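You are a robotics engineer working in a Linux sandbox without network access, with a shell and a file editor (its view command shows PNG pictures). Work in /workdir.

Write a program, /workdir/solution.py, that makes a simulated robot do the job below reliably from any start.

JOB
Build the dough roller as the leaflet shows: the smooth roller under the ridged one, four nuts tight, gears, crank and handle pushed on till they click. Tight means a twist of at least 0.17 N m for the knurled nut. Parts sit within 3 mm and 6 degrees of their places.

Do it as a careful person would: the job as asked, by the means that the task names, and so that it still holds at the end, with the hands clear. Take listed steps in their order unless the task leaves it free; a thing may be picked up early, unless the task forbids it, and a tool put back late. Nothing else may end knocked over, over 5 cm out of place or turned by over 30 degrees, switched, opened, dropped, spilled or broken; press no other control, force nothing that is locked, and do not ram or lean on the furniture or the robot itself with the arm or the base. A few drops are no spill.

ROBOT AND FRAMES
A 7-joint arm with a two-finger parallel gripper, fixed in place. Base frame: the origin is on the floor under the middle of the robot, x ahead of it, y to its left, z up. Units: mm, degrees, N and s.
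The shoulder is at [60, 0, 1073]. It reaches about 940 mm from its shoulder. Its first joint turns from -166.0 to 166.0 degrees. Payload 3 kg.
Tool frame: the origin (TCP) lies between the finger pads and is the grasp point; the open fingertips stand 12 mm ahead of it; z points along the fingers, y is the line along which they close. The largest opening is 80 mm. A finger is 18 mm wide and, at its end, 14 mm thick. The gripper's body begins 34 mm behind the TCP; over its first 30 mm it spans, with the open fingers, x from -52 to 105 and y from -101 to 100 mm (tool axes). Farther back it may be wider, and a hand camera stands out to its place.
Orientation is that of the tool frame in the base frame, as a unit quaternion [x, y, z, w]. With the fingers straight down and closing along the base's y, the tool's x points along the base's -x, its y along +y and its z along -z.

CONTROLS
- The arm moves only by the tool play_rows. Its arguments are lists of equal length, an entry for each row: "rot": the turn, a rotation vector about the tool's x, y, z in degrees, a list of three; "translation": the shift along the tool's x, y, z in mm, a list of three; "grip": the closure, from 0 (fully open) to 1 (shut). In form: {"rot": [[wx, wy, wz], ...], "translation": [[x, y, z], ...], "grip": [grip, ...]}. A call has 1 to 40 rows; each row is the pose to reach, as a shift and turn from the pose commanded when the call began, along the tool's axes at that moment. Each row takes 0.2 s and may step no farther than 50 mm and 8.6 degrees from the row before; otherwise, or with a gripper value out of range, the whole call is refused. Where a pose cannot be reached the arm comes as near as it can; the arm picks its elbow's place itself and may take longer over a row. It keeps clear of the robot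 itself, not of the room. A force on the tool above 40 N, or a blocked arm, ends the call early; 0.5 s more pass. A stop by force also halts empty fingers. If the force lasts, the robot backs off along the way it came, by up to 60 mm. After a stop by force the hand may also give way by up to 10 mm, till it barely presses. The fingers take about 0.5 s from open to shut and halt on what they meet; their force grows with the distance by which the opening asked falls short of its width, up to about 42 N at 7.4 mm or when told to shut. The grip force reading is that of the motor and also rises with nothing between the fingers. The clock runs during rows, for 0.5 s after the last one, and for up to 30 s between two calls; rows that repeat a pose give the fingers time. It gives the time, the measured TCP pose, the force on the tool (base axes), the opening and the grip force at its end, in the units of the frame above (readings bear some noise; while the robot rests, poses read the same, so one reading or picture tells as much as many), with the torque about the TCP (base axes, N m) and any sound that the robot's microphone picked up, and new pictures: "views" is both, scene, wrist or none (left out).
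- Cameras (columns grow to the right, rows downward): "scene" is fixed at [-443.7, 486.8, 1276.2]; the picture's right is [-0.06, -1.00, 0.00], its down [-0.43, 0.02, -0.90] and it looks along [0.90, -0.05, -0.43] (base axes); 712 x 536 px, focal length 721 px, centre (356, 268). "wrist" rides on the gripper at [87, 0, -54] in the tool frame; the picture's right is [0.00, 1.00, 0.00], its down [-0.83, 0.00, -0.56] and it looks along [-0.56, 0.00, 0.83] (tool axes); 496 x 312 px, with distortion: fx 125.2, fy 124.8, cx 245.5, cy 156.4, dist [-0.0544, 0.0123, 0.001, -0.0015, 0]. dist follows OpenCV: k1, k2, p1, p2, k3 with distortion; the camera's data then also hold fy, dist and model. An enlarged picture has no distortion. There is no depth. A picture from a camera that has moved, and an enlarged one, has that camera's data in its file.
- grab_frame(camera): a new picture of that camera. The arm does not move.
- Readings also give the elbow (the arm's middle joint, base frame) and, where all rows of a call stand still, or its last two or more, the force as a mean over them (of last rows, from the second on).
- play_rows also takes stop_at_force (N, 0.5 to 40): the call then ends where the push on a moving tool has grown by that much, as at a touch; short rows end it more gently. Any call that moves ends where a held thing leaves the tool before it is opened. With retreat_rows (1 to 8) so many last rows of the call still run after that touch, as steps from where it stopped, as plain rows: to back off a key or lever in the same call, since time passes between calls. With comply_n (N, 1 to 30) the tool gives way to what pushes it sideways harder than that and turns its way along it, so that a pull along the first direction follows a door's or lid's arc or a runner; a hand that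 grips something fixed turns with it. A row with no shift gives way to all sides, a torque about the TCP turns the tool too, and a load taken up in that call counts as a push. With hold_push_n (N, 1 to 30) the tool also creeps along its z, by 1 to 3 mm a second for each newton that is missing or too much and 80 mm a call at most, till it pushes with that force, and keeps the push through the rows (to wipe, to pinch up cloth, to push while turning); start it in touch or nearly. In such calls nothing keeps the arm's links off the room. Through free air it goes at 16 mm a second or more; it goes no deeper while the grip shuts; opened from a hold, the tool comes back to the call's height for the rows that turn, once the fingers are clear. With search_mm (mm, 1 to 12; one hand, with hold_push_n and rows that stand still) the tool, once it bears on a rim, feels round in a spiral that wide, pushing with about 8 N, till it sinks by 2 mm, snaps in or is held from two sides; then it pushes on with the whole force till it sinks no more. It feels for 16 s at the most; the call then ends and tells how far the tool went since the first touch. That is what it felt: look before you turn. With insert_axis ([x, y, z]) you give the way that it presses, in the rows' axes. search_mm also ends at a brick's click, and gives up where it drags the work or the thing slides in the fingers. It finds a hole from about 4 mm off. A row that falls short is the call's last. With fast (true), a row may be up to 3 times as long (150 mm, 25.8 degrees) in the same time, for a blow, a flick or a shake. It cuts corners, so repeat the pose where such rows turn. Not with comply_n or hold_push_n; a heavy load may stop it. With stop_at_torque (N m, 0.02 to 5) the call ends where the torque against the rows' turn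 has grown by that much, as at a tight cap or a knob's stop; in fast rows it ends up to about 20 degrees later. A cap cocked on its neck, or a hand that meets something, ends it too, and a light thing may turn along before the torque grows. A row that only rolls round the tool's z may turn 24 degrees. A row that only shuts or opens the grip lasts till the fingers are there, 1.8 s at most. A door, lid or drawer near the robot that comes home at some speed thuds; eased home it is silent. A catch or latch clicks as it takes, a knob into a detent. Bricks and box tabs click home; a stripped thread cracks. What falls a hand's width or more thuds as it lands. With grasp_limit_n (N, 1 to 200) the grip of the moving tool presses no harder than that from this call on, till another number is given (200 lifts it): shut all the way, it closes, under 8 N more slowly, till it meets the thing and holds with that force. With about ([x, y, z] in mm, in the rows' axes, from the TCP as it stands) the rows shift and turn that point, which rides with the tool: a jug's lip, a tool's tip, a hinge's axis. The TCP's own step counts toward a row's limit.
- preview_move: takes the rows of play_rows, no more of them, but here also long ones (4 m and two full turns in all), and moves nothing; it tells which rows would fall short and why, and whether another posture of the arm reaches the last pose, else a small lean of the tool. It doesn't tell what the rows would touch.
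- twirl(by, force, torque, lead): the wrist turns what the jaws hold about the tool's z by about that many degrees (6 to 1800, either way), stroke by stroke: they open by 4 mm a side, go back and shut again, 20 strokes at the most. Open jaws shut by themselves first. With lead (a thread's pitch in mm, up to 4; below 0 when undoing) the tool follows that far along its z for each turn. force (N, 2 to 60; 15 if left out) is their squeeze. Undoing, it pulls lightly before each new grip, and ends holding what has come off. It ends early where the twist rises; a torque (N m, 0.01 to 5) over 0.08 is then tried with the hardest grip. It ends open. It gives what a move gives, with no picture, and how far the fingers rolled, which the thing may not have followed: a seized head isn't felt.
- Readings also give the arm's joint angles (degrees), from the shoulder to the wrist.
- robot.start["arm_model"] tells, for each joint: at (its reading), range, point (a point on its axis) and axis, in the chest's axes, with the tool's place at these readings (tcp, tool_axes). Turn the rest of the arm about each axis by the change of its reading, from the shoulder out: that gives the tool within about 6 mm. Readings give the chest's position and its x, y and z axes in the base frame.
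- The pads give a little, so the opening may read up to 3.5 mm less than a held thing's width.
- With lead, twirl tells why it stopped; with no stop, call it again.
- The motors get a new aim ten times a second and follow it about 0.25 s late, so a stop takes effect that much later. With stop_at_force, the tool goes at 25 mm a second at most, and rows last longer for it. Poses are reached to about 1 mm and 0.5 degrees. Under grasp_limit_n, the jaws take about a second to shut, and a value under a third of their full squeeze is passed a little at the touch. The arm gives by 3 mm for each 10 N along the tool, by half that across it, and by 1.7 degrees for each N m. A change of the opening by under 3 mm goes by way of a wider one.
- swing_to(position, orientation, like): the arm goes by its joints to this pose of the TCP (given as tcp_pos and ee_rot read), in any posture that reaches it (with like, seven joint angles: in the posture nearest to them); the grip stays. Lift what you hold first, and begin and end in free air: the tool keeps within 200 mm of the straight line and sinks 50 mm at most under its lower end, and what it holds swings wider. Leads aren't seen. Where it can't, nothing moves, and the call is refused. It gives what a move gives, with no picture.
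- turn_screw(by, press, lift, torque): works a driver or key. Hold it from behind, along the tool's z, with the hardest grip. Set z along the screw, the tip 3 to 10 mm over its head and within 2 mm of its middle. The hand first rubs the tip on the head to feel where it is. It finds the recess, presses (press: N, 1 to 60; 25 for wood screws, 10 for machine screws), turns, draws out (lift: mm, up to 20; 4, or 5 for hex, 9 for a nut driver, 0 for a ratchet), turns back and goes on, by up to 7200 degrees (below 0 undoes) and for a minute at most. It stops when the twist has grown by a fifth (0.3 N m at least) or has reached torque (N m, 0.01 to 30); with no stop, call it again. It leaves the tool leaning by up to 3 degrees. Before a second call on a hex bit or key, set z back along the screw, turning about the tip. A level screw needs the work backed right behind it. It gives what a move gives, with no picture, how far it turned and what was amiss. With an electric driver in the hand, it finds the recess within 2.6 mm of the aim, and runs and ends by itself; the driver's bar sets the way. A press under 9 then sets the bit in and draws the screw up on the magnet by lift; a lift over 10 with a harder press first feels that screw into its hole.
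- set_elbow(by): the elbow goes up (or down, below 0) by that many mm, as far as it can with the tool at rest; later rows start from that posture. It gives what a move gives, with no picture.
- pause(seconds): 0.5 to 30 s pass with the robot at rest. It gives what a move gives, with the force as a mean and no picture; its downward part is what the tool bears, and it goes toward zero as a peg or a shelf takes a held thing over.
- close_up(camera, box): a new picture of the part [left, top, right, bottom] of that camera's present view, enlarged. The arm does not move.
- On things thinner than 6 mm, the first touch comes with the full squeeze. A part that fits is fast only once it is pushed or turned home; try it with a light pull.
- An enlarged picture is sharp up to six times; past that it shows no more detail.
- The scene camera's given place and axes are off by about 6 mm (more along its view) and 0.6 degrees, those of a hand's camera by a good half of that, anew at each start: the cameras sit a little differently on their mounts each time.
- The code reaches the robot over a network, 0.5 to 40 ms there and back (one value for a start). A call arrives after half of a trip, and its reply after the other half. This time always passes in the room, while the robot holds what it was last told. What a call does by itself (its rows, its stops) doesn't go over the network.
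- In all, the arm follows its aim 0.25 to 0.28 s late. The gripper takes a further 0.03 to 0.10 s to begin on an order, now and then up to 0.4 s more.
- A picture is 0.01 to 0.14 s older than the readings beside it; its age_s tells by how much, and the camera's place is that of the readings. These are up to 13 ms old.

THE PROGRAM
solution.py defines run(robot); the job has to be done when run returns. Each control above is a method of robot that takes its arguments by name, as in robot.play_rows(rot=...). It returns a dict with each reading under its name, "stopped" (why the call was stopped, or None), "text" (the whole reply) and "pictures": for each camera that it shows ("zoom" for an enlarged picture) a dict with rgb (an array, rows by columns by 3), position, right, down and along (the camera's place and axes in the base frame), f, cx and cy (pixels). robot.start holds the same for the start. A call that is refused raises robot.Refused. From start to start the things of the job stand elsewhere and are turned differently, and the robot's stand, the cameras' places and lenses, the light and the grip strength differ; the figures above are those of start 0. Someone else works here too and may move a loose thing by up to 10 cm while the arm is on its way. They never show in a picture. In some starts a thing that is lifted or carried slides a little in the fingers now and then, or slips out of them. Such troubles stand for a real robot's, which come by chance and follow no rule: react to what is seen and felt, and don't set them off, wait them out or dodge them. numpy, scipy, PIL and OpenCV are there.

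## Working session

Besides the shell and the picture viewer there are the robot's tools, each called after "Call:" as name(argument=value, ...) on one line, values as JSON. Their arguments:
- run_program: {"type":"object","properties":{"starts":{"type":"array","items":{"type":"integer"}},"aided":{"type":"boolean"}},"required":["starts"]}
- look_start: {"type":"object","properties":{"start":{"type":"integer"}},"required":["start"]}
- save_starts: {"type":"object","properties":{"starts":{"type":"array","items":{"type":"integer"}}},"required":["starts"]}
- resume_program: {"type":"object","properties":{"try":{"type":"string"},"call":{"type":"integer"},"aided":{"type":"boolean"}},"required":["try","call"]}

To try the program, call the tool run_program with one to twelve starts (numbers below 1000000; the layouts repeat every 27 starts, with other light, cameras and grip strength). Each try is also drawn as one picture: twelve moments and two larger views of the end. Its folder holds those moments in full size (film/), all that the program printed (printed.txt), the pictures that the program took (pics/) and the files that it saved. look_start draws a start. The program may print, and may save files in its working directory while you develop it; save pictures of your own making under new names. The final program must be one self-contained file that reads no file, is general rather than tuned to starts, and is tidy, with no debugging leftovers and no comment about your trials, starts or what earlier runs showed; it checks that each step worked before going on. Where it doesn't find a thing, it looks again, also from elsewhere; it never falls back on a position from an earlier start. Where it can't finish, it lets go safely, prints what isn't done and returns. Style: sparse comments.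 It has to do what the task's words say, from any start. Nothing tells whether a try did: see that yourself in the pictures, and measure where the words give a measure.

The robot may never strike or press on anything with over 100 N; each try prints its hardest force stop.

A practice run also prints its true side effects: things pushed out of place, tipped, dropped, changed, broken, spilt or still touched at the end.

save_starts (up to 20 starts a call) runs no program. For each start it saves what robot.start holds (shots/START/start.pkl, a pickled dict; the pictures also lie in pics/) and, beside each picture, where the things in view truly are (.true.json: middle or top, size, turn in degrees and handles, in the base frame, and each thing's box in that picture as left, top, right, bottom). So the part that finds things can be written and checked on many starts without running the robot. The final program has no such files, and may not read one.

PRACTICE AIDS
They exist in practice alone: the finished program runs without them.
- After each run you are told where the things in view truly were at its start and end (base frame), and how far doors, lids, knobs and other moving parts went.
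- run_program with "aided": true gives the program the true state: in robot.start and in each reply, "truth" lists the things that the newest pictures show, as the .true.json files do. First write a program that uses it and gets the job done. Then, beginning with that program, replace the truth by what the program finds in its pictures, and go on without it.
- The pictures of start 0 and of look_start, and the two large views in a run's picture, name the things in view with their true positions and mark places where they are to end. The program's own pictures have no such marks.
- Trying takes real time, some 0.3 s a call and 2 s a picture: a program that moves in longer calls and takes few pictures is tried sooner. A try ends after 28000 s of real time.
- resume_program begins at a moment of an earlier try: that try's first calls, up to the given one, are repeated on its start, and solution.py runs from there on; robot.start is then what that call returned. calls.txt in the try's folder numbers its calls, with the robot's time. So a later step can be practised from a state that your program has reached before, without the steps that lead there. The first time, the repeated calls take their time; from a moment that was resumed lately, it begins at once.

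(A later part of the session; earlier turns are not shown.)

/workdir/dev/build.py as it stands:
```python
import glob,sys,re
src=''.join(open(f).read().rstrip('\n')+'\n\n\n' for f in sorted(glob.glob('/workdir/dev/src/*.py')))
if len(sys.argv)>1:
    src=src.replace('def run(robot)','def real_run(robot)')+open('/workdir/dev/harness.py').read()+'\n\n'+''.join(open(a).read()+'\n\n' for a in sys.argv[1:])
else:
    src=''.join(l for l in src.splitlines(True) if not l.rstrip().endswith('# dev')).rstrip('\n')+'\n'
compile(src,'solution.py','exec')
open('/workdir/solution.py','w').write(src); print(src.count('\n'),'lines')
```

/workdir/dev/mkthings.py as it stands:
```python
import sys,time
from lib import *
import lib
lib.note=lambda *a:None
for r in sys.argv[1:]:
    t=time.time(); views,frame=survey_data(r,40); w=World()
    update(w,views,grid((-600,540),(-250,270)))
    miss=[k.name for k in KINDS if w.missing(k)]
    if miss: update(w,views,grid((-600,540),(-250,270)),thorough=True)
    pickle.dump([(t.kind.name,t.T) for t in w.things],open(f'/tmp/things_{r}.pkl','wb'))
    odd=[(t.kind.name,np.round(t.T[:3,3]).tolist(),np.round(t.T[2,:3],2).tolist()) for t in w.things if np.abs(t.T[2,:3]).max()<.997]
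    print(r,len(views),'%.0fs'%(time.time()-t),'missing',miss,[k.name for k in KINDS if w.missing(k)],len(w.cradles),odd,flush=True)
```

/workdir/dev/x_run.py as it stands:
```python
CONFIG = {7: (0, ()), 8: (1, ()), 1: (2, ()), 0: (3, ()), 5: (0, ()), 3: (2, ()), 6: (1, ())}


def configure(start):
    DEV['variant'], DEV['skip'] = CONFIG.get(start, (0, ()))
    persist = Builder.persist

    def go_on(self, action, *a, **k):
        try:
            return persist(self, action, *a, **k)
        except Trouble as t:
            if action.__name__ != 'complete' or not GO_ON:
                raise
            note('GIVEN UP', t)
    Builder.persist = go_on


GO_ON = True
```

```bash
cd /workdir/dev; python build.py x_run.py; (python mkthings.py 008_start19 > /tmp/mk2.txt 2>&1; for r in 008_start2 008_start9 008_start14 008_start19 014_start6 014_start7 ; do timeout 900 python mock.py $r 2>&1 | cut -c1-200 | tail -12; done > /tmp/mo2.txt 2>&1 &) > /dev/null 2>&1 & 
```

```text
2266 lines
```

Call:
run_program(starts=[7,8,1,0,14,9])

```text
start 7: the program ran to its end; ended at 3275 s after 1075 calls; force stops 1, the hardest at 40 N; side effects: none; picture: runs/015_start7/film.png
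truly, at the start (base frame, mm): feed block middle [264.0, 733.0, 790.0], turned 158.0 degrees; outlet ramp middle [404.0, 599.0, 777.0], turned -166.0 degrees; tall block middle [182.0, 623.0, 779.0], turned -71.0 degrees; tall block middle [113.0, 512.0, 779.0], turned 110.0 degrees; middle block middle [23.0, 559.0, 761.0], turned -125.0 degrees; middle block middle [449.0, 514.0, 773.0], turned -6.0 degrees; cap block middle [240.0, 366.0, 764.0], turned 75.0 degrees; cap block middle [376.0, 450.0, 764.0], turned -28.0 degrees; smooth roller middle [388.0, 252.0, 774.0], turned -135.0 degrees; ridged roller middle [555.0, 85.0, 774.0], turned -135.0 degrees; guard plate middle [281.0, 549.0, 772.0], turned -45.0 degrees; gear middle [658.0, 126.0, 772.0], turned -135.0 degrees; gear middle [711.0, 179.0, 772.0], turned -135.0 degrees; roller crank middle [748.0, 101.0, 771.0], turned -135.0 degrees; crank handle middle [698.0, 34.0, 767.0], turned -135.0 degrees; knurled nut middle [647.0, 313.0, 759.0], turned 120.0 degrees
truly, at the end (base frame, mm): feed block middle [539.0, 398.0, 807.0], turned 136.0 degrees; outlet ramp middle [470.0, 329.0, 793.0], turned -45.0 degrees; tall block middle [557.0, 310.0, 795.0], turned -46.0 degrees; tall block middle [450.0, 416.0, 795.0], turned 136.0 degrees; middle block middle [144.0, 553.0, 773.0], turned -90.0 degrees; middle block middle [450.0, 416.0, 844.0], turned -46.0 degrees; cap block middle [556.0, 309.0, 876.0], turned 135.0 degrees; cap block middle [450.0, 416.0, 877.0], turned -47.0 degrees; smooth roller middle [519.0, 357.0, 826.0], turned -115.0 degrees; ridged roller middle [501.0, 351.0, 861.0], turned 43.0 degrees; guard plate middle [503.0, 363.0, 901.0], turned -44.0 degrees; gear middle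 [571.0, 171.0, 758.0], turned 31.0 degrees; gear middle [215.0, 455.0, 758.0], turned 119.0 degrees; roller crank middle [747.0, 105.0, 767.0], turned -136.0 degrees; crank handle middle [698.0, 35.0, 767.0], turned -135.0 degrees; knurled nut middle [469.0, 435.0, 900.0], turned -179.0 degrees
thing, fits in self.planner.hemmed_in(steps):
                       ~~~~~~~~~~~~~~~~~~~~~~^^^^^^^
  File "solution.py", line 1600, in hemmed_in
    seat = step.on(later.built(CRANK)[0].T if kind is HANDLE else world.base)
                   ~~~~~~~~~~~~~~~~~~^^^
IndexError: list index out of range

start 8: the program ran to its end; ended at 1658 s after 493 calls; force stops 0; side effects: none; picture: runs/015_start8/film.png
truly, at the start (base frame, mm): feed block middle [663.0, 240.0, 790.0], turned 88.0 degrees; outlet ramp middle [737.0, 18.0, 777.0], turned 102.0 degrees; tall block middle [762.0, 207.0, 779.0], turned -22.0 degrees; tall block middle [405.0, 336.0, 748.0], turned 174.0 degrees; middle block middle [454.0, 139.0, 773.0], turned -73.0 degrees; middle block middle [505.0, 323.0, 748.0], turned -68.0 degrees; cap block middle [479.0, 234.0, 764.0], turned 152.0 degrees; cap block middle [409.0, 59.0, 764.0], turned -163.0 degrees; smooth roller middle [452.0, -146.0, 774.0], turned 180.0 degrees; ridged roller middle [452.0, -382.0, 774.0], turned 180.0 degrees; guard plate middle [587.0, 140.0, 772.0], turned -90.0 degrees; gear middle [554.0, -426.0, 772.0], turned -180.0 degrees; gear middle [629.0, -426.0, 772.0], turned -180.0 degrees; roller crank middle [601.0, -507.0, 771.0], turned -180.0 degrees; crank handle middle [517.0, -520.0, 767.0], turned 180.0 degrees; knurled nut middle [510.0, -588.0, 759.0], turned 6.0 degrees
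truly, at the end (base frame, mm): feed block middle [660.0, -151.0, 806.0], turned 90.0 degrees; outlet ramp middle [563.0, -150.0, 793.0], turned -90.0 degrees; tall block middle [612.0, -76.0, 795.0], turned -90.0 degrees; tall block middle [612.0, -225.0, 795.0], turned 90.0 degrees; middle block middle [612.0, -75.0, 844.0], turned -90.0 degrees; middle block middle [612.0, -225.0, 844.0], turned -90.0 degrees; cap block middle [612.0, -75.0, 877.0], turned 90.0 degrees; cap block middle [611.0, -226.0, 877.0], turned -90.0 degrees; smooth roller middle [612.0, -166.0, 823.0], turned 180.0 degrees; ridged roller middle [612.0, -156.0, 865.0], turned 180.0 degrees; guard plate middle [612.0, -150.0, 902.0], turned -90.0 degrees; gear middle [611.0, -244.0, 865.0], turned 180.0 degrees; gear middle [612.0, -244.0, 823.0], turned 0.0 degrees; roller crank middle [598.0, -273.0, 806.0], turned 180.0 degrees; crank handle middle [582.0, -290.0, 787.0], turned 0.0 degrees; knurled nut middle [639.0, -225.0, 900.0], turned 107.0 degrees

start 1: the program ran to its end; ended at 1719 s after 548 calls; force stops 0; side effects: none; picture: runs/015_start1/film.png
truly, at the start (base frame, mm): feed block middle [419.0, 672.0, 790.0], turned -59.0 degrees; outlet ramp middle [193.0, 682.0, 765.0], turned 134.0 degrees; tall block middle [223.0, 538.0, 779.0], turned -87.0 degrees; tall block middle [150.0, 619.0, 748.0], turned 179.0 degrees; middle block middle [295.0, 514.0, 773.0], turned -45.0 degrees; middle block middle [578.0, 686.0, 773.0], turned -104.0 degrees; cap block middle [336.0, 466.0, 764.0], turned -179.0 degrees; cap block middle [501.0, 487.0, 764.0], turned 122.0 degrees; smooth roller middle [494.0, 287.0, 774.0], turned -135.0 degrees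; ridged roller middle [661.0, 120.0, 774.0], turned -135.0 degrees; guard plate middle [387.0, 585.0, 772.0], turned -45.0 degrees; gear middle [764.0, 161.0, 772.0], turned -135.0 degrees; gear middle [817.0, 214.0, 772.0], turned -135.0 degrees; roller crank middle [855.0, 137.0, 771.0], turned -135.0 degrees; crank handle middle [804.0, 69.0, 767.0], turned -135.0 degrees; knurled nut middle [911.0, 220.0, 759.0], turned 141.0 degrees
truly, at the end (base frame, mm): feed block middle [644.0, 431.0, 806.0], turned -44.0 degrees; outlet ramp middle [576.0, 363.0, 793.0], turned -45.0 degrees; tall block middle [556.0, 450.0, 795.0], turned -45.0 degrees; tall block middle [662.0, 344.0, 795.0], turned 136.0 degrees; middle block middle [556.0, 450.0, 844.0], turned -45.0 degrees; middle block middle [663.0, 345.0, 844.0], turned -45.0 degrees; cap block middle [557.0, 450.0, 877.0], turned 135.0 degrees; cap block middle [663.0, 345.0, 877.0], turned 135.0 degrees; smooth roller middle [620.0, 386.0, 823.0], turned 45.0 degrees; ridged roller middle [614.0, 393.0, 865.0], turned -135.0 degrees; guard plate middle [609.0, 397.0, 902.0], turned -45.0 degrees; gear middle [676.0, 331.0, 865.0], turned -135.0 degrees; gear middle [676.0, 331.0, 823.0], turned 45.0 degrees; roller crank middle [690.0, 305.0, 804.0], turned -135.0 degrees; crank handle middle [695.0, 285.0, 781.0], turned 45.0 degrees; knurled nut middle [682.0, 363.0, 900.0], turned -88.0 degrees

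start 0: the program ran to its end; ended at 1606 s after 536 calls; force stops 0; side effects: none; picture: runs/015_start0/film.png
truly, at the start (base frame, mm): feed block middle [287.0, 744.0, 786.0], turned 102.0 degrees; outlet ramp middle [537.0, 643.0, 777.0], turned 120.0 degrees; tall block middle [165.0, 659.0, 767.0], turned 150.0 degrees; tall block middle [508.0, 507.0, 779.0], turned 2.0 degrees; middle block middle [269.0, 474.0, 773.0], turned -119.0 degrees; middle block middle [447.0, 404.0, 773.0], turned -146.0 degrees; cap block middle [449.0, 708.0, 764.0], turned -13.0 degrees; cap block middle [684.0, 268.0, 764.0], turned -15.0 degrees; smooth roller middle [494.0, 287.0, 774.0], turned -135.0 degrees; ridged roller middle [661.0, 120.0, 774.0], turned -135.0 degrees; guard plate middle [387.0, 585.0, 772.0], turned -45.0 degrees; gear middle [764.0, 161.0, 772.0], turned -135.0 degrees; gear middle [817.0, 214.0, 772.0], turned -135.0 degrees; roller crank middle [855.0, 137.0, 771.0], turned -135.0 degrees; crank handle middle [804.0, 69.0, 767.0], turned -135.0 degrees; knurled nut middle [800.0, 241.0, 759.0], turned -139.0 degrees
truly, at the end (base frame, mm): feed block middle [644.0, 431.0, 806.0], turned 135.0 degrees; outlet ramp middle [575.0, 363.0, 793.0], turned -46.0 degrees; tall block middle [556.0, 450.0, 795.0], turned 135.0 degrees; tall block middle [662.0, 345.0, 795.0], turned 135.0 degrees; middle block middle [556.0, 450.0, 844.0], turned -45.0 degrees; middle block middle [663.0, 344.0, 844.0], turned 135.0 degrees; cap block middle [556.0, 449.0, 877.0], turned -45.0 degrees; cap block middle [662.0, 344.0, 877.0], turned -45.0 degrees; smooth roller middle [620.0, 386.0, 823.0], turned 45.0 degrees;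 ridged roller middle [614.0, 392.0, 865.0], turned -135.0 degrees; guard plate middle [610.0, 396.0, 902.0], turned -45.0 degrees; gear middle [676.0, 331.0, 865.0], turned -135.0 degrees; gear middle [676.0, 331.0, 823.0], turned 45.0 degrees; roller crank middle [690.0, 304.0, 804.0], turned -135.0 degrees; crank handle middle [694.0, 285.0, 781.0], turned 45.0 degrees; knurled nut middle [537.0, 431.0, 900.0], turned -137.0 degrees

start 14: the program ran to its end; ended at 1945 s after 1011 calls; force stops 0; side effects: none; picture: runs/015_start14/film.png
truly, at the start (base frame, mm): feed block middle [259.0, 764.0, 790.0], turned -123.0 degrees; outlet ramp middle [342.0, 702.0, 777.0], turned 94.0 degrees; tall block middle [98.0, 583.0, 779.0], turned -96.0 degrees; tall block middle [206.0, 845.0, 777.0], turned -161.0 degrees; middle block middle [171.0, 403.0, 773.0], turned -122.0 degrees; middle block middle [24.0, 673.0, 761.0], turned -52.0 degrees; cap block middle [308.0, 522.0, 764.0], turned 179.0 degrees; cap block middle [452.0, 658.0, 764.0], turned -1.0 degrees; smooth roller middle [317.0, 323.0, 774.0], turned -135.0 degrees; ridged roller middle [484.0, 156.0, 774.0], turned -135.0 degrees; guard plate middle [210.0, 620.0, 772.0], turned -45.0 degrees; gear middle [587.0, 197.0, 772.0], turned -135.0 degrees; gear middle [640.0, 250.0, 772.0], turned -135.0 degrees; roller crank middle [678.0, 172.0, 771.0], turned -135.0 degrees; crank handle middle [627.0, 105.0, 767.0], turned -135.0 degrees; knurled nut middle [607.0, 355.0, 759.0], turned 161.0 degrees
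truly, at the end (base frame, mm): feed block middle [466.0, 468.0, 806.0], turned 135.0 degrees; outlet ramp middle [398.0, 399.0, 793.0], turned -45.0 degrees; tall block middle [379.0, 487.0, 795.0], turned 135.0 degrees; tall block middle [484.0, 380.0, 795.0], turned 135.0 degrees; middle block middle [379.0, 486.0, 844.0], turned -45.0 degrees; middle block middle [484.0, 380.0, 844.0], turned -45.0 degrees; cap block middle [484.0, 380.0, 877.0], turned 135.0 degrees; cap block middle [378.0, 486.0, 877.0], turned -45.0 degrees; smooth roller middle [442.0, 423.0, 823.0], turned -135.0 degrees; ridged roller middle [435.0, 429.0, 865.0], turned -135.0 degrees; guard plate middle [432.0, 433.0, 902.0], turned -45.0 degrees; gear middle [497.0, 367.0, 865.0], turned -135.0 degrees; gear middle [497.0, 367.0, 823.0], turned 45.0 degrees; roller crank middle [508.0, 337.0, 806.0], turned -135.0 degrees; crank handle middle [509.0, 314.0, 787.0], turned 45.0 degrees; knurled nut middle [102.0, 560.0, 763.0], turned -2.0 degrees

start 9: the program ran to its end; ended at 1710 s after 674 calls; force stops 0; side effects: roller nut2 on the floor; picture: runs/015_start9/film.png
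truly, at the start (base frame, mm): feed block middle [448.0, 620.0, 790.0], turned -48.0 degrees; outlet ramp middle [597.0, 506.0, 777.0], turned 65.0 degrees; tall block middle [182.0, 653.0, 748.0], turned -121.0 degrees; tall block middle [174.0, 516.0, 779.0], turned -31.0 degrees; middle block middle [388.0, 364.0, 773.0], turned 149.0 degrees; middle block middle [305.0, 313.0, 773.0], turned -46.0 degrees; cap block middle [242.0, 407.0, 764.0], turned 41.0 degrees; cap block middle [81.0, 572.0, 752.0], turned -130.0 degrees; smooth roller middle [423.0, 217.0, 774.0], turned -135.0 degrees; ridged roller middle [590.0, 50.0, 774.0], turned -135.0 degrees; guard plate middle [316.0, 514.0, 772.0], turned -45.0 degrees; gear middle [693.0, 91.0, 772.0], turned -135.0 degrees; gear middle [746.0, 144.0, 772.0], turned -135.0 degrees; roller crank middle [784.0, 66.0, 771.0], turned -135.0 degrees; crank handle middle [733.0, -1.0, 767.0], turned -135.0 degrees; knurled nut middle [803.0, -78.0, 747.0], turned 12.0 degrees
truly, at the end (base frame, mm): feed block middle [573.0, 360.0, 806.0], turned -46.0 degrees; outlet ramp middle [505.0, 294.0, 793.0], turned -45.0 degrees; tall block middle [591.0, 273.0, 795.0], turned -45.0 degrees; tall block middle [486.0, 379.0, 795.0], turned 134.0 degrees; middle block middle [591.0, 273.0, 844.0], turned 135.0 degrees; middle block middle [486.0, 380.0, 844.0], turned -45.0 degrees; cap block middle [592.0, 273.0, 877.0], turned -45.0 degrees; cap block middle [486.0, 381.0, 877.0], turned -46.0 degrees; smooth roller middle [549.0, 316.0, 823.0], turned -135.0 degrees; ridged roller middle [543.0, 322.0, 865.0], turned -135.0 degrees; guard plate middle [538.0, 327.0, 902.0], turned -45.0 degrees; gear middle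 [604.0, 260.0, 865.0], turned -135.0 degrees; gear middle [604.0, 260.0, 823.0], turned 45.0 degrees; roller crank middle [613.0, 229.0, 808.0], turned -135.0 degrees; crank handle middle [613.0, 204.0, 790.0], turned 45.0 degrees; knurled nut middle [379.0, 427.0, 763.0], turned 132.0 degrees
```

```bash
cd /workdir/dev; cat /tmp/mo2.txt | grep -v "plan " | cut -c1-200; cat L; grep -E "nut at|nut searched|nut turned|nut pulled|twirl|nut seen|placed knurled" /workdir/runs/015_start8/log.txt | cut -c1-330
```

```text
[18 17] SLOW 12.09
008_start2 calls 472 time 1468 real 173 built 19
008_start9 calls 457 time 1453 real 64 built 19
008_start14 calls 454 time 1434 real 59 built 19
[17 14] hemmed cap block [-85.03 116.73  12.03] True
008_start19 calls 482 time 1496 real 66 built 19
[17 12] hemmed knurled nut [-46.11 149.77   6.99] True
[18 15] SLOW 23.51
014_start6 calls 474 time 1506 real 79 built 19
[17 13] hemmed knurled nut [135.82  66.33   7.06] True
[18 17] SLOW 26.76
[337 1096] SLOW 20.78
014_start7 calls 468 time 1521 real 121 built 19
#!/bin/bash
# usage: L run [from-pattern]
cat /workdir/runs/$1*/log.txt | sed -E 's/  +/ /g; s/\[ /[/g; s/ \]/]/g; s/stopped in row [0-9]+: the force on the tool changed.*/TOUCH/; s/stopped in row [0-9]+: the force on the tool passed.*/FORCE40/' | cut -c1-${W:-190}
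[277 482 869]   nut at 1 [-1.07  0.34  5.1 ] [-1.4  0.5 -0.4] [-2.25 -0.62  8.7 ] stopped in row 8: the force on the tool changed by as much as was asked; the commanded pose now lies on the row's line, as far along as the tool got
[278 486 889]   nut searched [-1.07  0.44  5.1 ] [-0.16 -0.34  4.67] the tool went since the first touch: [0.0, 0.0, 0.0] | stopped in row 3: it sank and bears again, or is held from two sides; the commanded pose is now the measured one
[279 506 952]   twirl [-1.77  0.63  4.3 ] [-0.16 -0.19 -0.02] 37.70 93.30 fingers rolled: 360.0 | strokes: 3
[280 506 954]   nut seen 0.87 [-74.7  -26.88 152.55] [-0.26 -0.04 -8.36]
[281 568 1105]   twirl [-1.88  0.63  0.6 ] [ 0.   -0.07  0.09] 37.50 104.00 fingers rolled: 910.0 | strokes: 6
[282 568 1106]   nut seen 0.84 [-74.62 -26.93 149.87] [-0.07 -0.08 -7.34]
[283 630 1286]   twirl [-2.09  0.62 -2.  ] [ 0.06  0.17 -0.16] 36.30 105.60 fingers rolled: 900.0 | strokes: 6
[284 630 1288]   nut seen 0.88 [-74.6  -27.02 147.22] [ 0.16 -0.16 -7.4 ]
[285 681 1426]   twirl [-2.09  0.42 -2.1 ] [-0.01 -0.19 -0.08] 36.80 50.10 fingers rolled: 298.0 | strokes: 6 | stopped: the twist at the wrist rose to the torque asked for
[286 681 1428]   nut seen 0.77 [-75.23 -26.91 147.82] [-0.48  0.14 -6.69]
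[290 684 1433] placed knurled nut 0.92 77 0.88 [-0.24  0.23 -0.39] [-0.64  0.56  0.  ] [-75.24 -26.77 147.61]
[305 710 1474]   nut at 2 [1.09 0.77 5.11] [2.   3.35 2.26] [-1.27 -0.34  8.31] stopped in row 9: the force on the tool changed by as much as was asked; the commanded pose now lies on the row's line, as far along as the tool got
[306 713 1489]   nut turned 104 [1.49 2.17 4.51] [0.73 4.26 3.71] (0.21 0.06 -0.02) 
[307 715 1496]   nut pulled [1.49 2.17 4.51] [ 0.99  3.1  -0.41] stopped in row 6: the force on the tool changed by as much as was asked; the commanded pose now lies on the row's line, as far along as the tool got
[309 753 1583]   twirl [2.09 0.97 3.51] [0.33 0.23 0.09] 35.20 -42.30 fingers rolled: 360.0 | strokes: 4
[310 753 1584]   nut seen 0.90 [-75.86  27.05 152.2 ] [-1.18  0.4  -7.72]
[311 817 1733]   twirl [1.78 1.57 0.41] [0.01 0.11 0.08] 35.20 119.00 fingers rolled: 1070.0 | strokes: 7
[312 817 1735]   nut seen 0.69 [-75.31  27.26 149.63] [-0.32  0.01 -7.19]
[313 884 1893]   twirl [ 2.28  1.67 -0.99] [0.06 0.29 0.13] 34.60 51.30 fingers rolled: 693.0 | strokes: 7 | stopped: the twist at the wrist rose to the torque asked for
[314 884 1895]   nut seen 0.76 [-76.16  26.98 148.08] [-1.66 -0.37 -7.34]
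[318 888 1900] placed knurled nut 0.97 67 0.88 [-0.24  0.04 -0.86] [-1.01  0.63  0.  ] [-75.24  27.04 147.14]
[333 913 1931]   nut at 3 [ 0.12 -0.53 12.65] [-0.8  0.1 -0.1] [-1.61 -0.67  9.65] stopped in row 5: the force on the tool changed by as much as was asked; the commanded pose now lies on the row's line, as far along as the tool got
[334 917 1942]   nut searched [1.61 0.46 5.45] [-0.11 -0.27  3.15] the tool went since the first touch: [0.9, -1.6, -7.1] | stopped in row 3: it sank and bears again, or is held from two sides; the commanded pose is now the measured one
[335 921 1951]   nut turned 104 [2.3  2.26 4.94] [3.01 6.2  3.39] (0.11 -0.02 -0.05) 
[336 922 1957]   nut pulled [2.3  2.26 4.94] [1.79 2.41 0.39] stopped in row 7: the force on the tool changed by as much as was asked; the commanded pose now lies on the row's line, as far along as the tool got
[338 961 2023]   twirl [2.5  1.26 4.65] [-0.19  0.11 -0.1 ] 37.00 -42.90 fingers rolled: 360.0 | strokes: 4
[339 961 2024]   nut seen 0.89 [ 74.36 -26.36 151.7 ] [ -0.8   0.3 -10.3]
[340 1024 2154]   twirl [2.6  0.96 2.45] [-0.18 -0.15  0.  ] 34.90 118.70 fingers rolled: 1070.0 | strokes: 7
[341 1024 2155]   nut seen 0.71 [ 74.87 -26.14 149.37] [ -0.38   0.81 -10.43]
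[342 1087 2280]   twirl [4.5  0.16 1.04] [-0.4  -0.78  0.03] 34.20 118.70 fingers rolled: 900.0 | strokes: 6
[343 1087 2282]   nut seen 0.66 [ 74.82 -26.21 147.6 ] [ -2.34   1.54 -10.8 ]
[344 1134 2376]   twirl [3.19 1.66 0.54] [-0.11 -0.03  0.09] 36.70 16.30 fingers rolled: 250.0 | strokes: 6 | stopped: the twist at the wrist rose to the torque asked for
[345 1134 2377]   nut seen 0.82 [ 74.11 -26.88 147.85] [ -1.74  -0.62 -10.05]
[349 1138 2381] placed knurled nut 0.95 76 0.88 [-0.28 -0.14 -0.41] [-0.66  0.53  0.  ] [ 74.72 -27.14 147.59]
[390 1215 2486]   nut at 0 [-0.14 -0.1  11.87] [-0.2  0.1  0.4] [-1.98 -0.52  8.98] stopped in row 6: the force on the tool changed by as much as was asked; the commanded pose now lies on the row's line, as far along as the tool got
[391 1235 2546]   twirl [-1.14 -0.9  11.68] [-0.06  0.22  0.23] 36.60 33.40 fingers rolled: 360.0 | strokes: 3
[392 1235 2548]   nut seen 0.37 [ 75.05  27.32 167.52] [-0.48 -0.14 -0.89]
[393 1298 2709]   twirl [-1.15 -1.01  9.18] [ 0.12  0.35 -0.01] 34.60 118.00 fingers rolled: 990.0 | strokes: 7
[394 1298 2711]   nut seen 0.92 [ 75.43  27.   149.92] [ -0.1   -0.35 -15.99]
[395 1359 2872]   twirl [-1.15 -1.31  7.28] [-0.02  0.13  0.04] 34.60 118.40 fingers rolled: 900.0 | strokes: 6
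[396 1359 2874]   nut seen 0.92 [ 75.37  26.97 147.42] [ -0.15  -0.08 -16.59]
[397 1407 3002]   twirl [ 3.55 -1.7   6.87] [-0.02 -0.42 -0.1 ] 34.20 64.30 fingers rolled: 332.0 | strokes: 5 | stopped: the twist at the wrist rose to the torque asked for
[398 1407 3004]   nut seen 0.92 [ 75.23  27.35 147.08] [ -5.     0.68 -16.52]
[399 1468 3170]   twirl [-0.35 -0.61  7.17] [-0.07 -0.19  0.25] 34.90 109.40 fingers rolled: 545.0 | strokes: 6
[400 1468 3171]   nut seen 0.91 [ 75.4   27.08 147.03] [ -0.92  -0.68 -16.88]
[404 1471 3177] placed knurled nut 0.94 76 0.84 [ 0.09  0.8  -0.38] [0.63 0.34 0.  ] [ 75.09  27.8  147.62]
```

View /workdir/runs/015_start8/film.png

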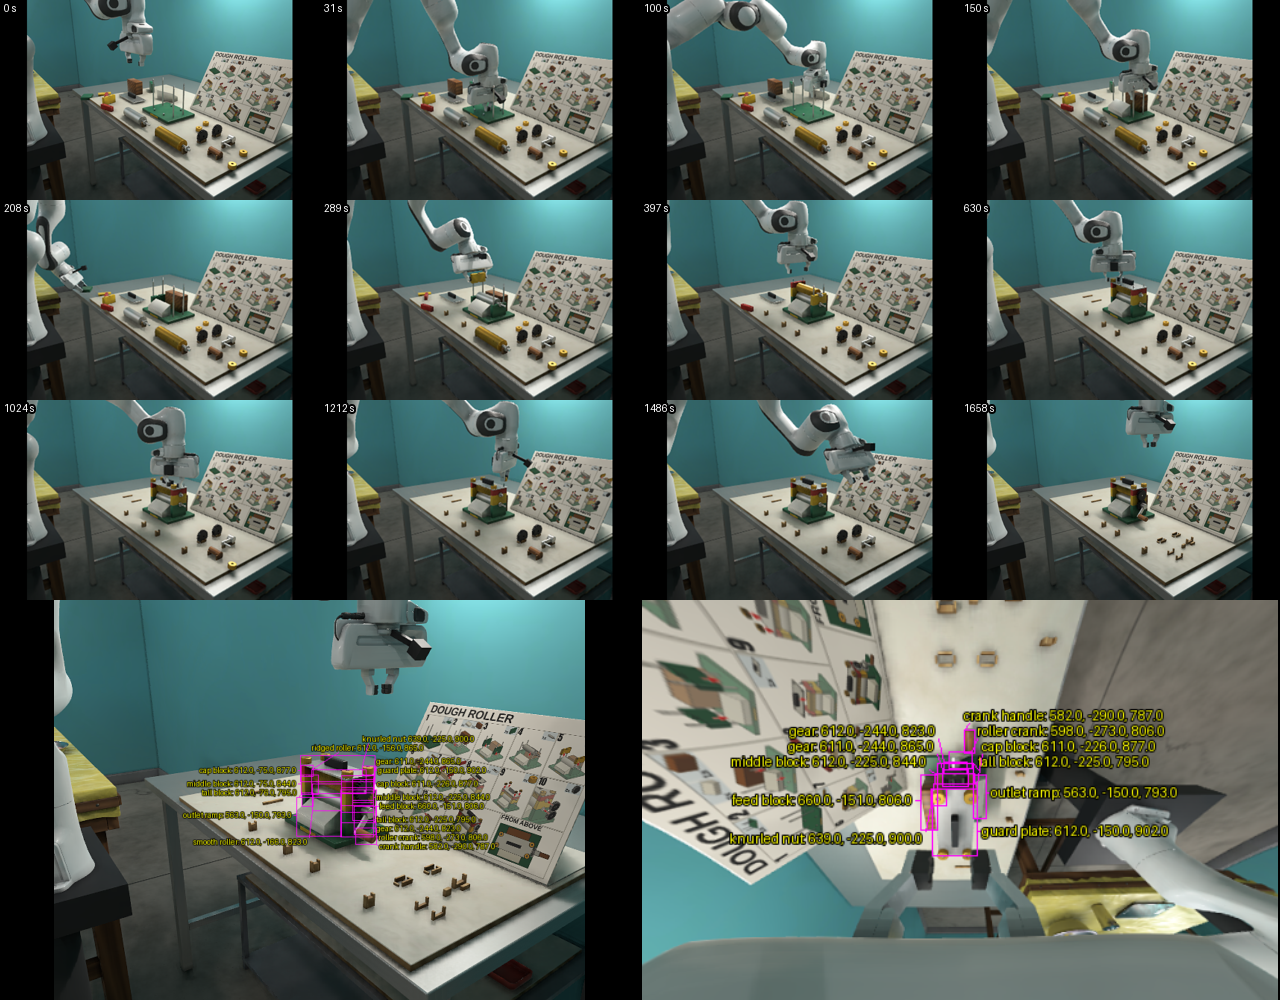

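```bash
cd /workdir/dev; cat > N <<'E'
#!/bin/bash
grep -E "STEP knurled|TROUBLE|GIVEN|nut at|nut searched|nut turned|nut pulled|twirl|nut seen|placed knurled" /workdir/runs/$1/log.txt | sed -E 's/  +/ /g; s/\[ /[/g; s/ \]/]/g; s/stopped in row [0-9]+: the force on the tool changed.*/TOUCH/; s/stopped in row [0-9]+: the force on the tool passed.*/FORCE40/; s/stopped in row 3: it sank.*/SANK/; s/fingers rolled/roll/; s/the twist at the wrist rose to the torque asked for/TORQUE/; s/the tool went since the first touch/went/' | cut -c1-${W:-170}
E
chmod +x N; ./N 015_start1; echo; ./N 015_start0
```

```text
[265 453 836] STEP knurled nut
[281 483 877] nut at 2 [-0.05 0.8 5.39] [0.78 0.78 -0.2] [-1.17 -0.59 9.18] TOUCH
[282 487 900] nut turned 120 [0.44 1.28 4.09] [0.97 0.37 5.3] (-0.04 0.09 0.02) 
[283 490 912] nut pulled [0.44 1.43 4.09] [0.92 0.92 -0.2] TOUCH
[285 516 990] twirl [0.02 1.85 3.49] [-0.22 0.19 0.07] 34.70 118.60 roll: 360.0 | strokes: 3
[286 516 991] nut seen 0.88 [-75.07 -28.09 151.15] [-0.3 -0.61 -9.41]
[287 584 1160] twirl [0.52 1.2 0.59] [0.13 0.06 0.11] 34.70 118.70 roll: 1080.0 | strokes: 7
[288 584 1162] nut seen 0.87 [-74.98 -28.07 148.06] [-0.72 0.06 -9.6]
[289 646 1340] twirl [0.31 1.41 -0.91] [0.17 0.09 0.16] 34.20 118.60 roll: 900.0 | strokes: 6
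[290 646 1342] nut seen 0.92 [-74.94 -28.02 146.47] [-0.46 -0.09 -9.69]
[291 671 1410] twirl [0.59 1.55 -0.51] [0.07 -0. -0.16] 35.70 80.60 roll: 144.0 | strokes: 3 | stopped: TORQUE
[292 671 1411] nut seen 0.88 [-75. -27.93 146.69] [-0.81 -0.15 -9.87]
[296 674 1416] placed knurled nut 0.88 73 0.81 [-0.89 -0.66 -0.65] [-0.22 0.44 0.] [-75.89 -27.66 147.35]
[296 674 1416] STEP knurled nut
[311 699 1454] nut at 3 [0.06 0.63 4.96] [1.7 -0.14 0.2] [-1.24 -0.43 8.59] TOUCH
[312 702 1466] nut searched [0.06 0.77 4.76] [0.67 -0.68 4.27] went: [0.1, 0.1, -0.1] | SANK
[313 705 1479] nut turned 88 [-0.36 2.32 4.45] [0.53 3.38 4.34] (-0.05 0.12 0.01) 
[314 708 1488] nut pulled [-0.36 2.32 4.45] [0.94 6.22 -2.17] 
[316 735 1553] twirl [0.85 1.68 3.26] [0.27 0.2 0.03] 34.80 110.70 roll: 360.0 | strokes: 3
[317 735 1554] nut seen 0.88 [-74.85 25.98 151.26] [-0.35 0.01 -8.27]
[318 803 1711] twirl [0.92 1.74 0.16] [-0.11 0.01 0.09] 34.80 118.90 roll: 1090.0 | strokes: 7
[319 803 1712] nut seen 0.89 [-74.93 25.78 147.94] [-0.51 -0.25 -8.49]
[320 863 1863] twirl [0.92 1.73 -1.14] [0.33 0.11 -0.] 35.40 118.70 roll: 900.0 | strokes: 6
[321 863 1864] nut seen 0.89 [-74.84 25.83 146.34] [-0.42 -0.2 -8.79]
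[322 889 1925] twirl [0.99 1.8 -1.04] [0.04 -0.07 0.1] 35.90 79.80 roll: 144.0 | strokes: 3 | stopped: TORQUE
[323 889 1926] nut seen 0.94 [-75.08 25.92 146.73] [-0.72 -0.17 -8.5]
[327 892 1930] placed knurled nut 0.91 69 0.81 [-0.88 -0.76 -0.96] [-0.38 0.62 0.] [-75.88 26.24 147.04]
[327 892 1930] STEP knurled nut
[342 916 1957] nut at 0 [0.06 -0.14 11.5] [-0.56 0.14 -0.6] [-1.9 0.24 8.95] TOUCH
[343 943 2003] twirl [-0.44 1.21 11.59] [-0.13 0.13 -0.16] 37.00 -42.30 roll: 360.0 | strokes: 4
[344 943 2004] nut seen 0.29 [75.05 -27.63 165.41] [-0.51 0.46 -3.08]
[345 1004 2119] twirl [-0.86 1.2 8.99] [0.09 0.09 0.08] 36.70 119.70 roll: 1070.0 | strokes: 7
[346 1004 2121] nut seen 0.31 [75.21 -27.6 159.04] [0.07 0.49 -6.84]
[347 1087 2289] twirl [2.61 1.68 7.49] [-0.11 0.24 -0.06] 34.20 65.70 roll: 1032.0 | strokes: 9 | stopped: TORQUE
[348 1087 2291] nut seen 0.48 [75.3 -27.74 159.22] [-3.3 -0.12 -5.16]
[349 1116 2346] twirl [-0.65 -0.58 6.4] [0.08 -0.2 0.29] 34.20 -12.60 roll: 114.0 | strokes: 3 | stopped: TORQUE
[350 1116 2347] nut seen 0.95 [75.11 -27.55 147.4] [-0.24 2.33 -15.89]
[351 1189 2508] twirl [-0.29 0.9 6.19] [-0.37 0.13 -0.07] 34.50 74.20 roll: 988.0 | strokes: 8 | stopped: TORQUE
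[352 1189 2510] nut seen 0.53 [75.34 -27.87 161.13] [-0.37 0.52 -1.96]
[356 1192 2517] placed knurled nut 0.89 77 0.81 [-0.77 -1.09 -0.42] [-0.05 0.41 0.] [74.23 -28.09 147.58]
[356 1192 2517] STEP knurled nut
[398 1295 2696] TROUBLE the knurled nut did not go into its place
[411 1318 2737] TROUBLE the knurled nut did not go into its place
[423 1336 2771] TROUBLE the knurled nut did not go into its place
[437 1356 2807] nut at 1 [-0.63 -0.17 12.61] [-0.29 -0.99 0.4] [-0.85 -0.4 9.02] TOUCH
[438 1359 2823] nut searched [0.79 0.64 5.51] [0.5 -0.49 3.05] went: [1.8, -0.4, -7.2] | SANK
[439 1386 2895] twirl [1.01 1. 5.2] [-0.01 -0.09 0.16] 34.80 27.90 roll: 360.0 | strokes: 4
[440 1386 2896] nut seen 0.90 [74.66 25.43 152.55] [-0.6 -0.06 -9.21]
[441 1453 3075] twirl [1.22 1.61 0.9] [0.01 0.04 0.19] 34.80 105.90 roll: 1160.0 | strokes: 7
[442 1453 3077] nut seen 0.93 [74.91 25.74 148.62] [-0.57 -0.36 -8.84]
[443 1518 3262] twirl [1.3 1.67 -1.6] [-0.18 0.16 -0.23] 34.70 8.90 roll: 789.0 | strokes: 7 | stopped: TORQUE
[444 1518 3264] nut seen 0.90 [74.97 25.32 147.45] [-0.59 -0.84 -7.5]
[448 1521 3269] placed knurled nut 0.95 62 0.88 [0.22 -0.89 -0.88] [-0.82 0.42 -0.] [75.22 26.11 147.12]

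[72 157 403] TROUBLE the feed block is not where it was
[276 489 976] STEP knurled nut
[291 513 1011] nut at 3 [-1.5 -0.19 7.94] [-1.35 2.9 -1.8] [-1.23 0.35 7.33] TOUCH
[292 518 1034] nut searched [-1.71 0.02 5.44] [-1.11 0.99 4.39] went: [0.0, 0.0, 0.0] | SANK
[293 524 1062] nut turned 200 [-3.2 -0.05 4.74] [-3.22 -2.59 4.09] (0.13 -0.17 -0.02) 
[294 527 1073] nut pulled [-3.2 -0.05 4.74] [-4.38 -1.41 -3.36] 
[296 555 1152] twirl [-2.21 -0.19 4.14] [0.16 -0.05 -0.08] 36.20 86.00 roll: 360.0 | strokes: 3
[297 555 1153] nut seen 0.89 [-73.75 -26.87 151.33] [0.89 0.22 -7.84]
[298 618 1328] twirl [-2.35 -1.04 2.44] [0.07 0. -0.04] 37.00 118.90 roll: 940.0 | strokes: 6
[299 618 1330] nut seen 0.90 [-73.93 -27.16 148.96] [0.85 0.77 -8.51]
[300 676 1509] twirl [-2.77 -0.19 0.04] [0.01 0.08 -0.18] 34.80 64.90 roll: 694.0 | strokes: 6 | stopped: TORQUE
[301 676 1510] nut seen 0.87 [-73.61 -26.88 147.23] [1.6 0.2 -7.85]
[305 679 1514] placed knurled nut 0.92 76 0.81 [-0.18 0.13 -0.28] [-0.18 0.39 0.] [-75.18 -26.87 147.72]
[305 679 1514] STEP knurled nut
[319 704 1544] TROUBLE the knurled nut did not go into its place
[334 728 1577] nut at 0 [-0.13 1.06 5.47] [-0.99 0.71 -3.] [-1.55 -0.07 8.35] TOUCH
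[335 755 1641] twirl [0.72 1.63 6.37] [-0.01 -0.22 -0.42] 35.70 42.20 roll: 360.0 | strokes: 3
[336 755 1643] nut seen 0.91 [-74.8 26.85 153.2] [0.11 -0.16 -9.46]
[337 818 1777] twirl [0.79 1.13 3.87] [0.05 0.08 -0.06] 35.10 118.40 roll: 980.0 | strokes: 6
[338 818 1779] nut seen 0.91 [-74.47 26.65 149.9] [0.37 0.13 -10.27]
[339 878 1921] twirl [0.22 1.41 2.37] [0.1 0.23 0.08] 35.20 118.80 roll: 900.0 | strokes: 6
[340 878 1922] nut seen 0.90 [-74.45 26.58 147.3] [0.96 -0.22 -11.37]
[341 904 1975] twirl [-0.06 0.42 1.77] [0.17 -0.18 -0.11] 37.00 24.90 roll: 138.0 | strokes: 3 | stopped: TORQUE
[342 904 1976] nut seen 0.93 [-74.89 26.71 147.73] [0.79 0.91 -10.33]
[346 907 1980] placed knurled nut 0.96 76 0.84 [-0.16 -0.31 -0.29] [-0.58 0.34 0.] [-75.16 26.69 147.71]
[346 907 1980] STEP knurled nut
[359 928 2003] TROUBLE the knurled nut did not go into its place
[373 949 2026] nut at 1 [-0.19 -0.85 12.42] [-0.21 -0.07 -0.1] [-1.32 -0.01 9.21] TOUCH
[374 952 2036] nut searched [0.73 0.78 5.22] [0.54 0.22 3.2] went: [1.6, 0.7, -7.2] | SANK
[375 981 2092] twirl [1.51 1.41 3.92] [-0.25 -0.55 0.3] 37.00 16.20 roll: 360.0 | strokes: 4
[376 981 2094] nut seen 0.93 [74.97 -26.73 153.09] [-0.72 -0.24 -8.06]
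[377 1042 2220] twirl [0.59 1.06 0.42] [-0.25 -0.09 -0.02] 35.00 118.30 roll: 1010.0 | strokes: 7
[378 1042 2222] nut seen 0.94 [75.06 -26.71 150.46] [0.28 0.14 -7.19]
[379 1104 2347] twirl [0.73 0.92 -1.78] [-0.06 -0.03 0.13] 35.00 118.50 roll: 900.0 | strokes: 6
[380 1104 2349] nut seen 0.90 [75.1 -26.61 147.89] [0.18 0.38 -7.56]
[381 1155 2446] twirl [0.94 1.27 -0.68] [0.12 -0.05 0.04] 35.70 -125.30 roll: 210.0 | strokes: 6 | stopped: TORQUE
[382 1155 2447] nut seen 0.93 [74.78 -26.81 147.57] [-0.35 -0.17 -8.98]
[386 1158 2451] placed knurled nut 0.98 76 0.88 [0.21 0.41 -0.3] [0.38 -0.61 -0.] [75.21 -26.59 147.7]
[386 1158 2451] STEP knurled nut
[403 1184 2483] nut at 2 [-0.85 -0.05 5.48] [0.42 0.14 0.] [-0.96 0.27 7.23] TOUCH
[404 1190 2515] nut turned 200 [-1.2 -0.54 4.68] [-2.76 -4.93 4.88] (0.20 -0.03 0.03) 
[405 1193 2528] nut pulled [-1.28 -0.47 4.68] [0.33 -0.28 -2.32] 
[407 1221 2611] twirl [-0.5 -0.26 4.18] [-0.01 -0.11 -0.12] 36.60 48.10 roll: 360.0 | strokes: 3
[408 1221 2613] nut seen 0.94 [74.95 27.33 152.09] [-0.4 -0.05 -7.35]
[409 1283 2788] twirl [-1.35 -0.26 2.08] [-0.02 -0.09 -0.01] 35.80 106.20 roll: 960.0 | strokes: 6
[410 1283 2790] nut seen 0.93 [75.16 27.26 149.5] [0.65 -0.12 -7.84]
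[411 1360 3007] twirl [-1.13 -0.9 0.88] [0.14 0.04 0.12] 34.70 -7.50 roll: 834.0 | strokes: 8 | stopped: TORQUE
[412 1360 3009] nut seen 0.95 [75.06 27.2 148.] [0.35 0.45 -8.14]
[416 1364 3014] placed knurled nut 0.95 76 0.84 [0.42 0.01 -0.36] [-1.1 -0.06 0.] [75.42 27.01 147.64]
```

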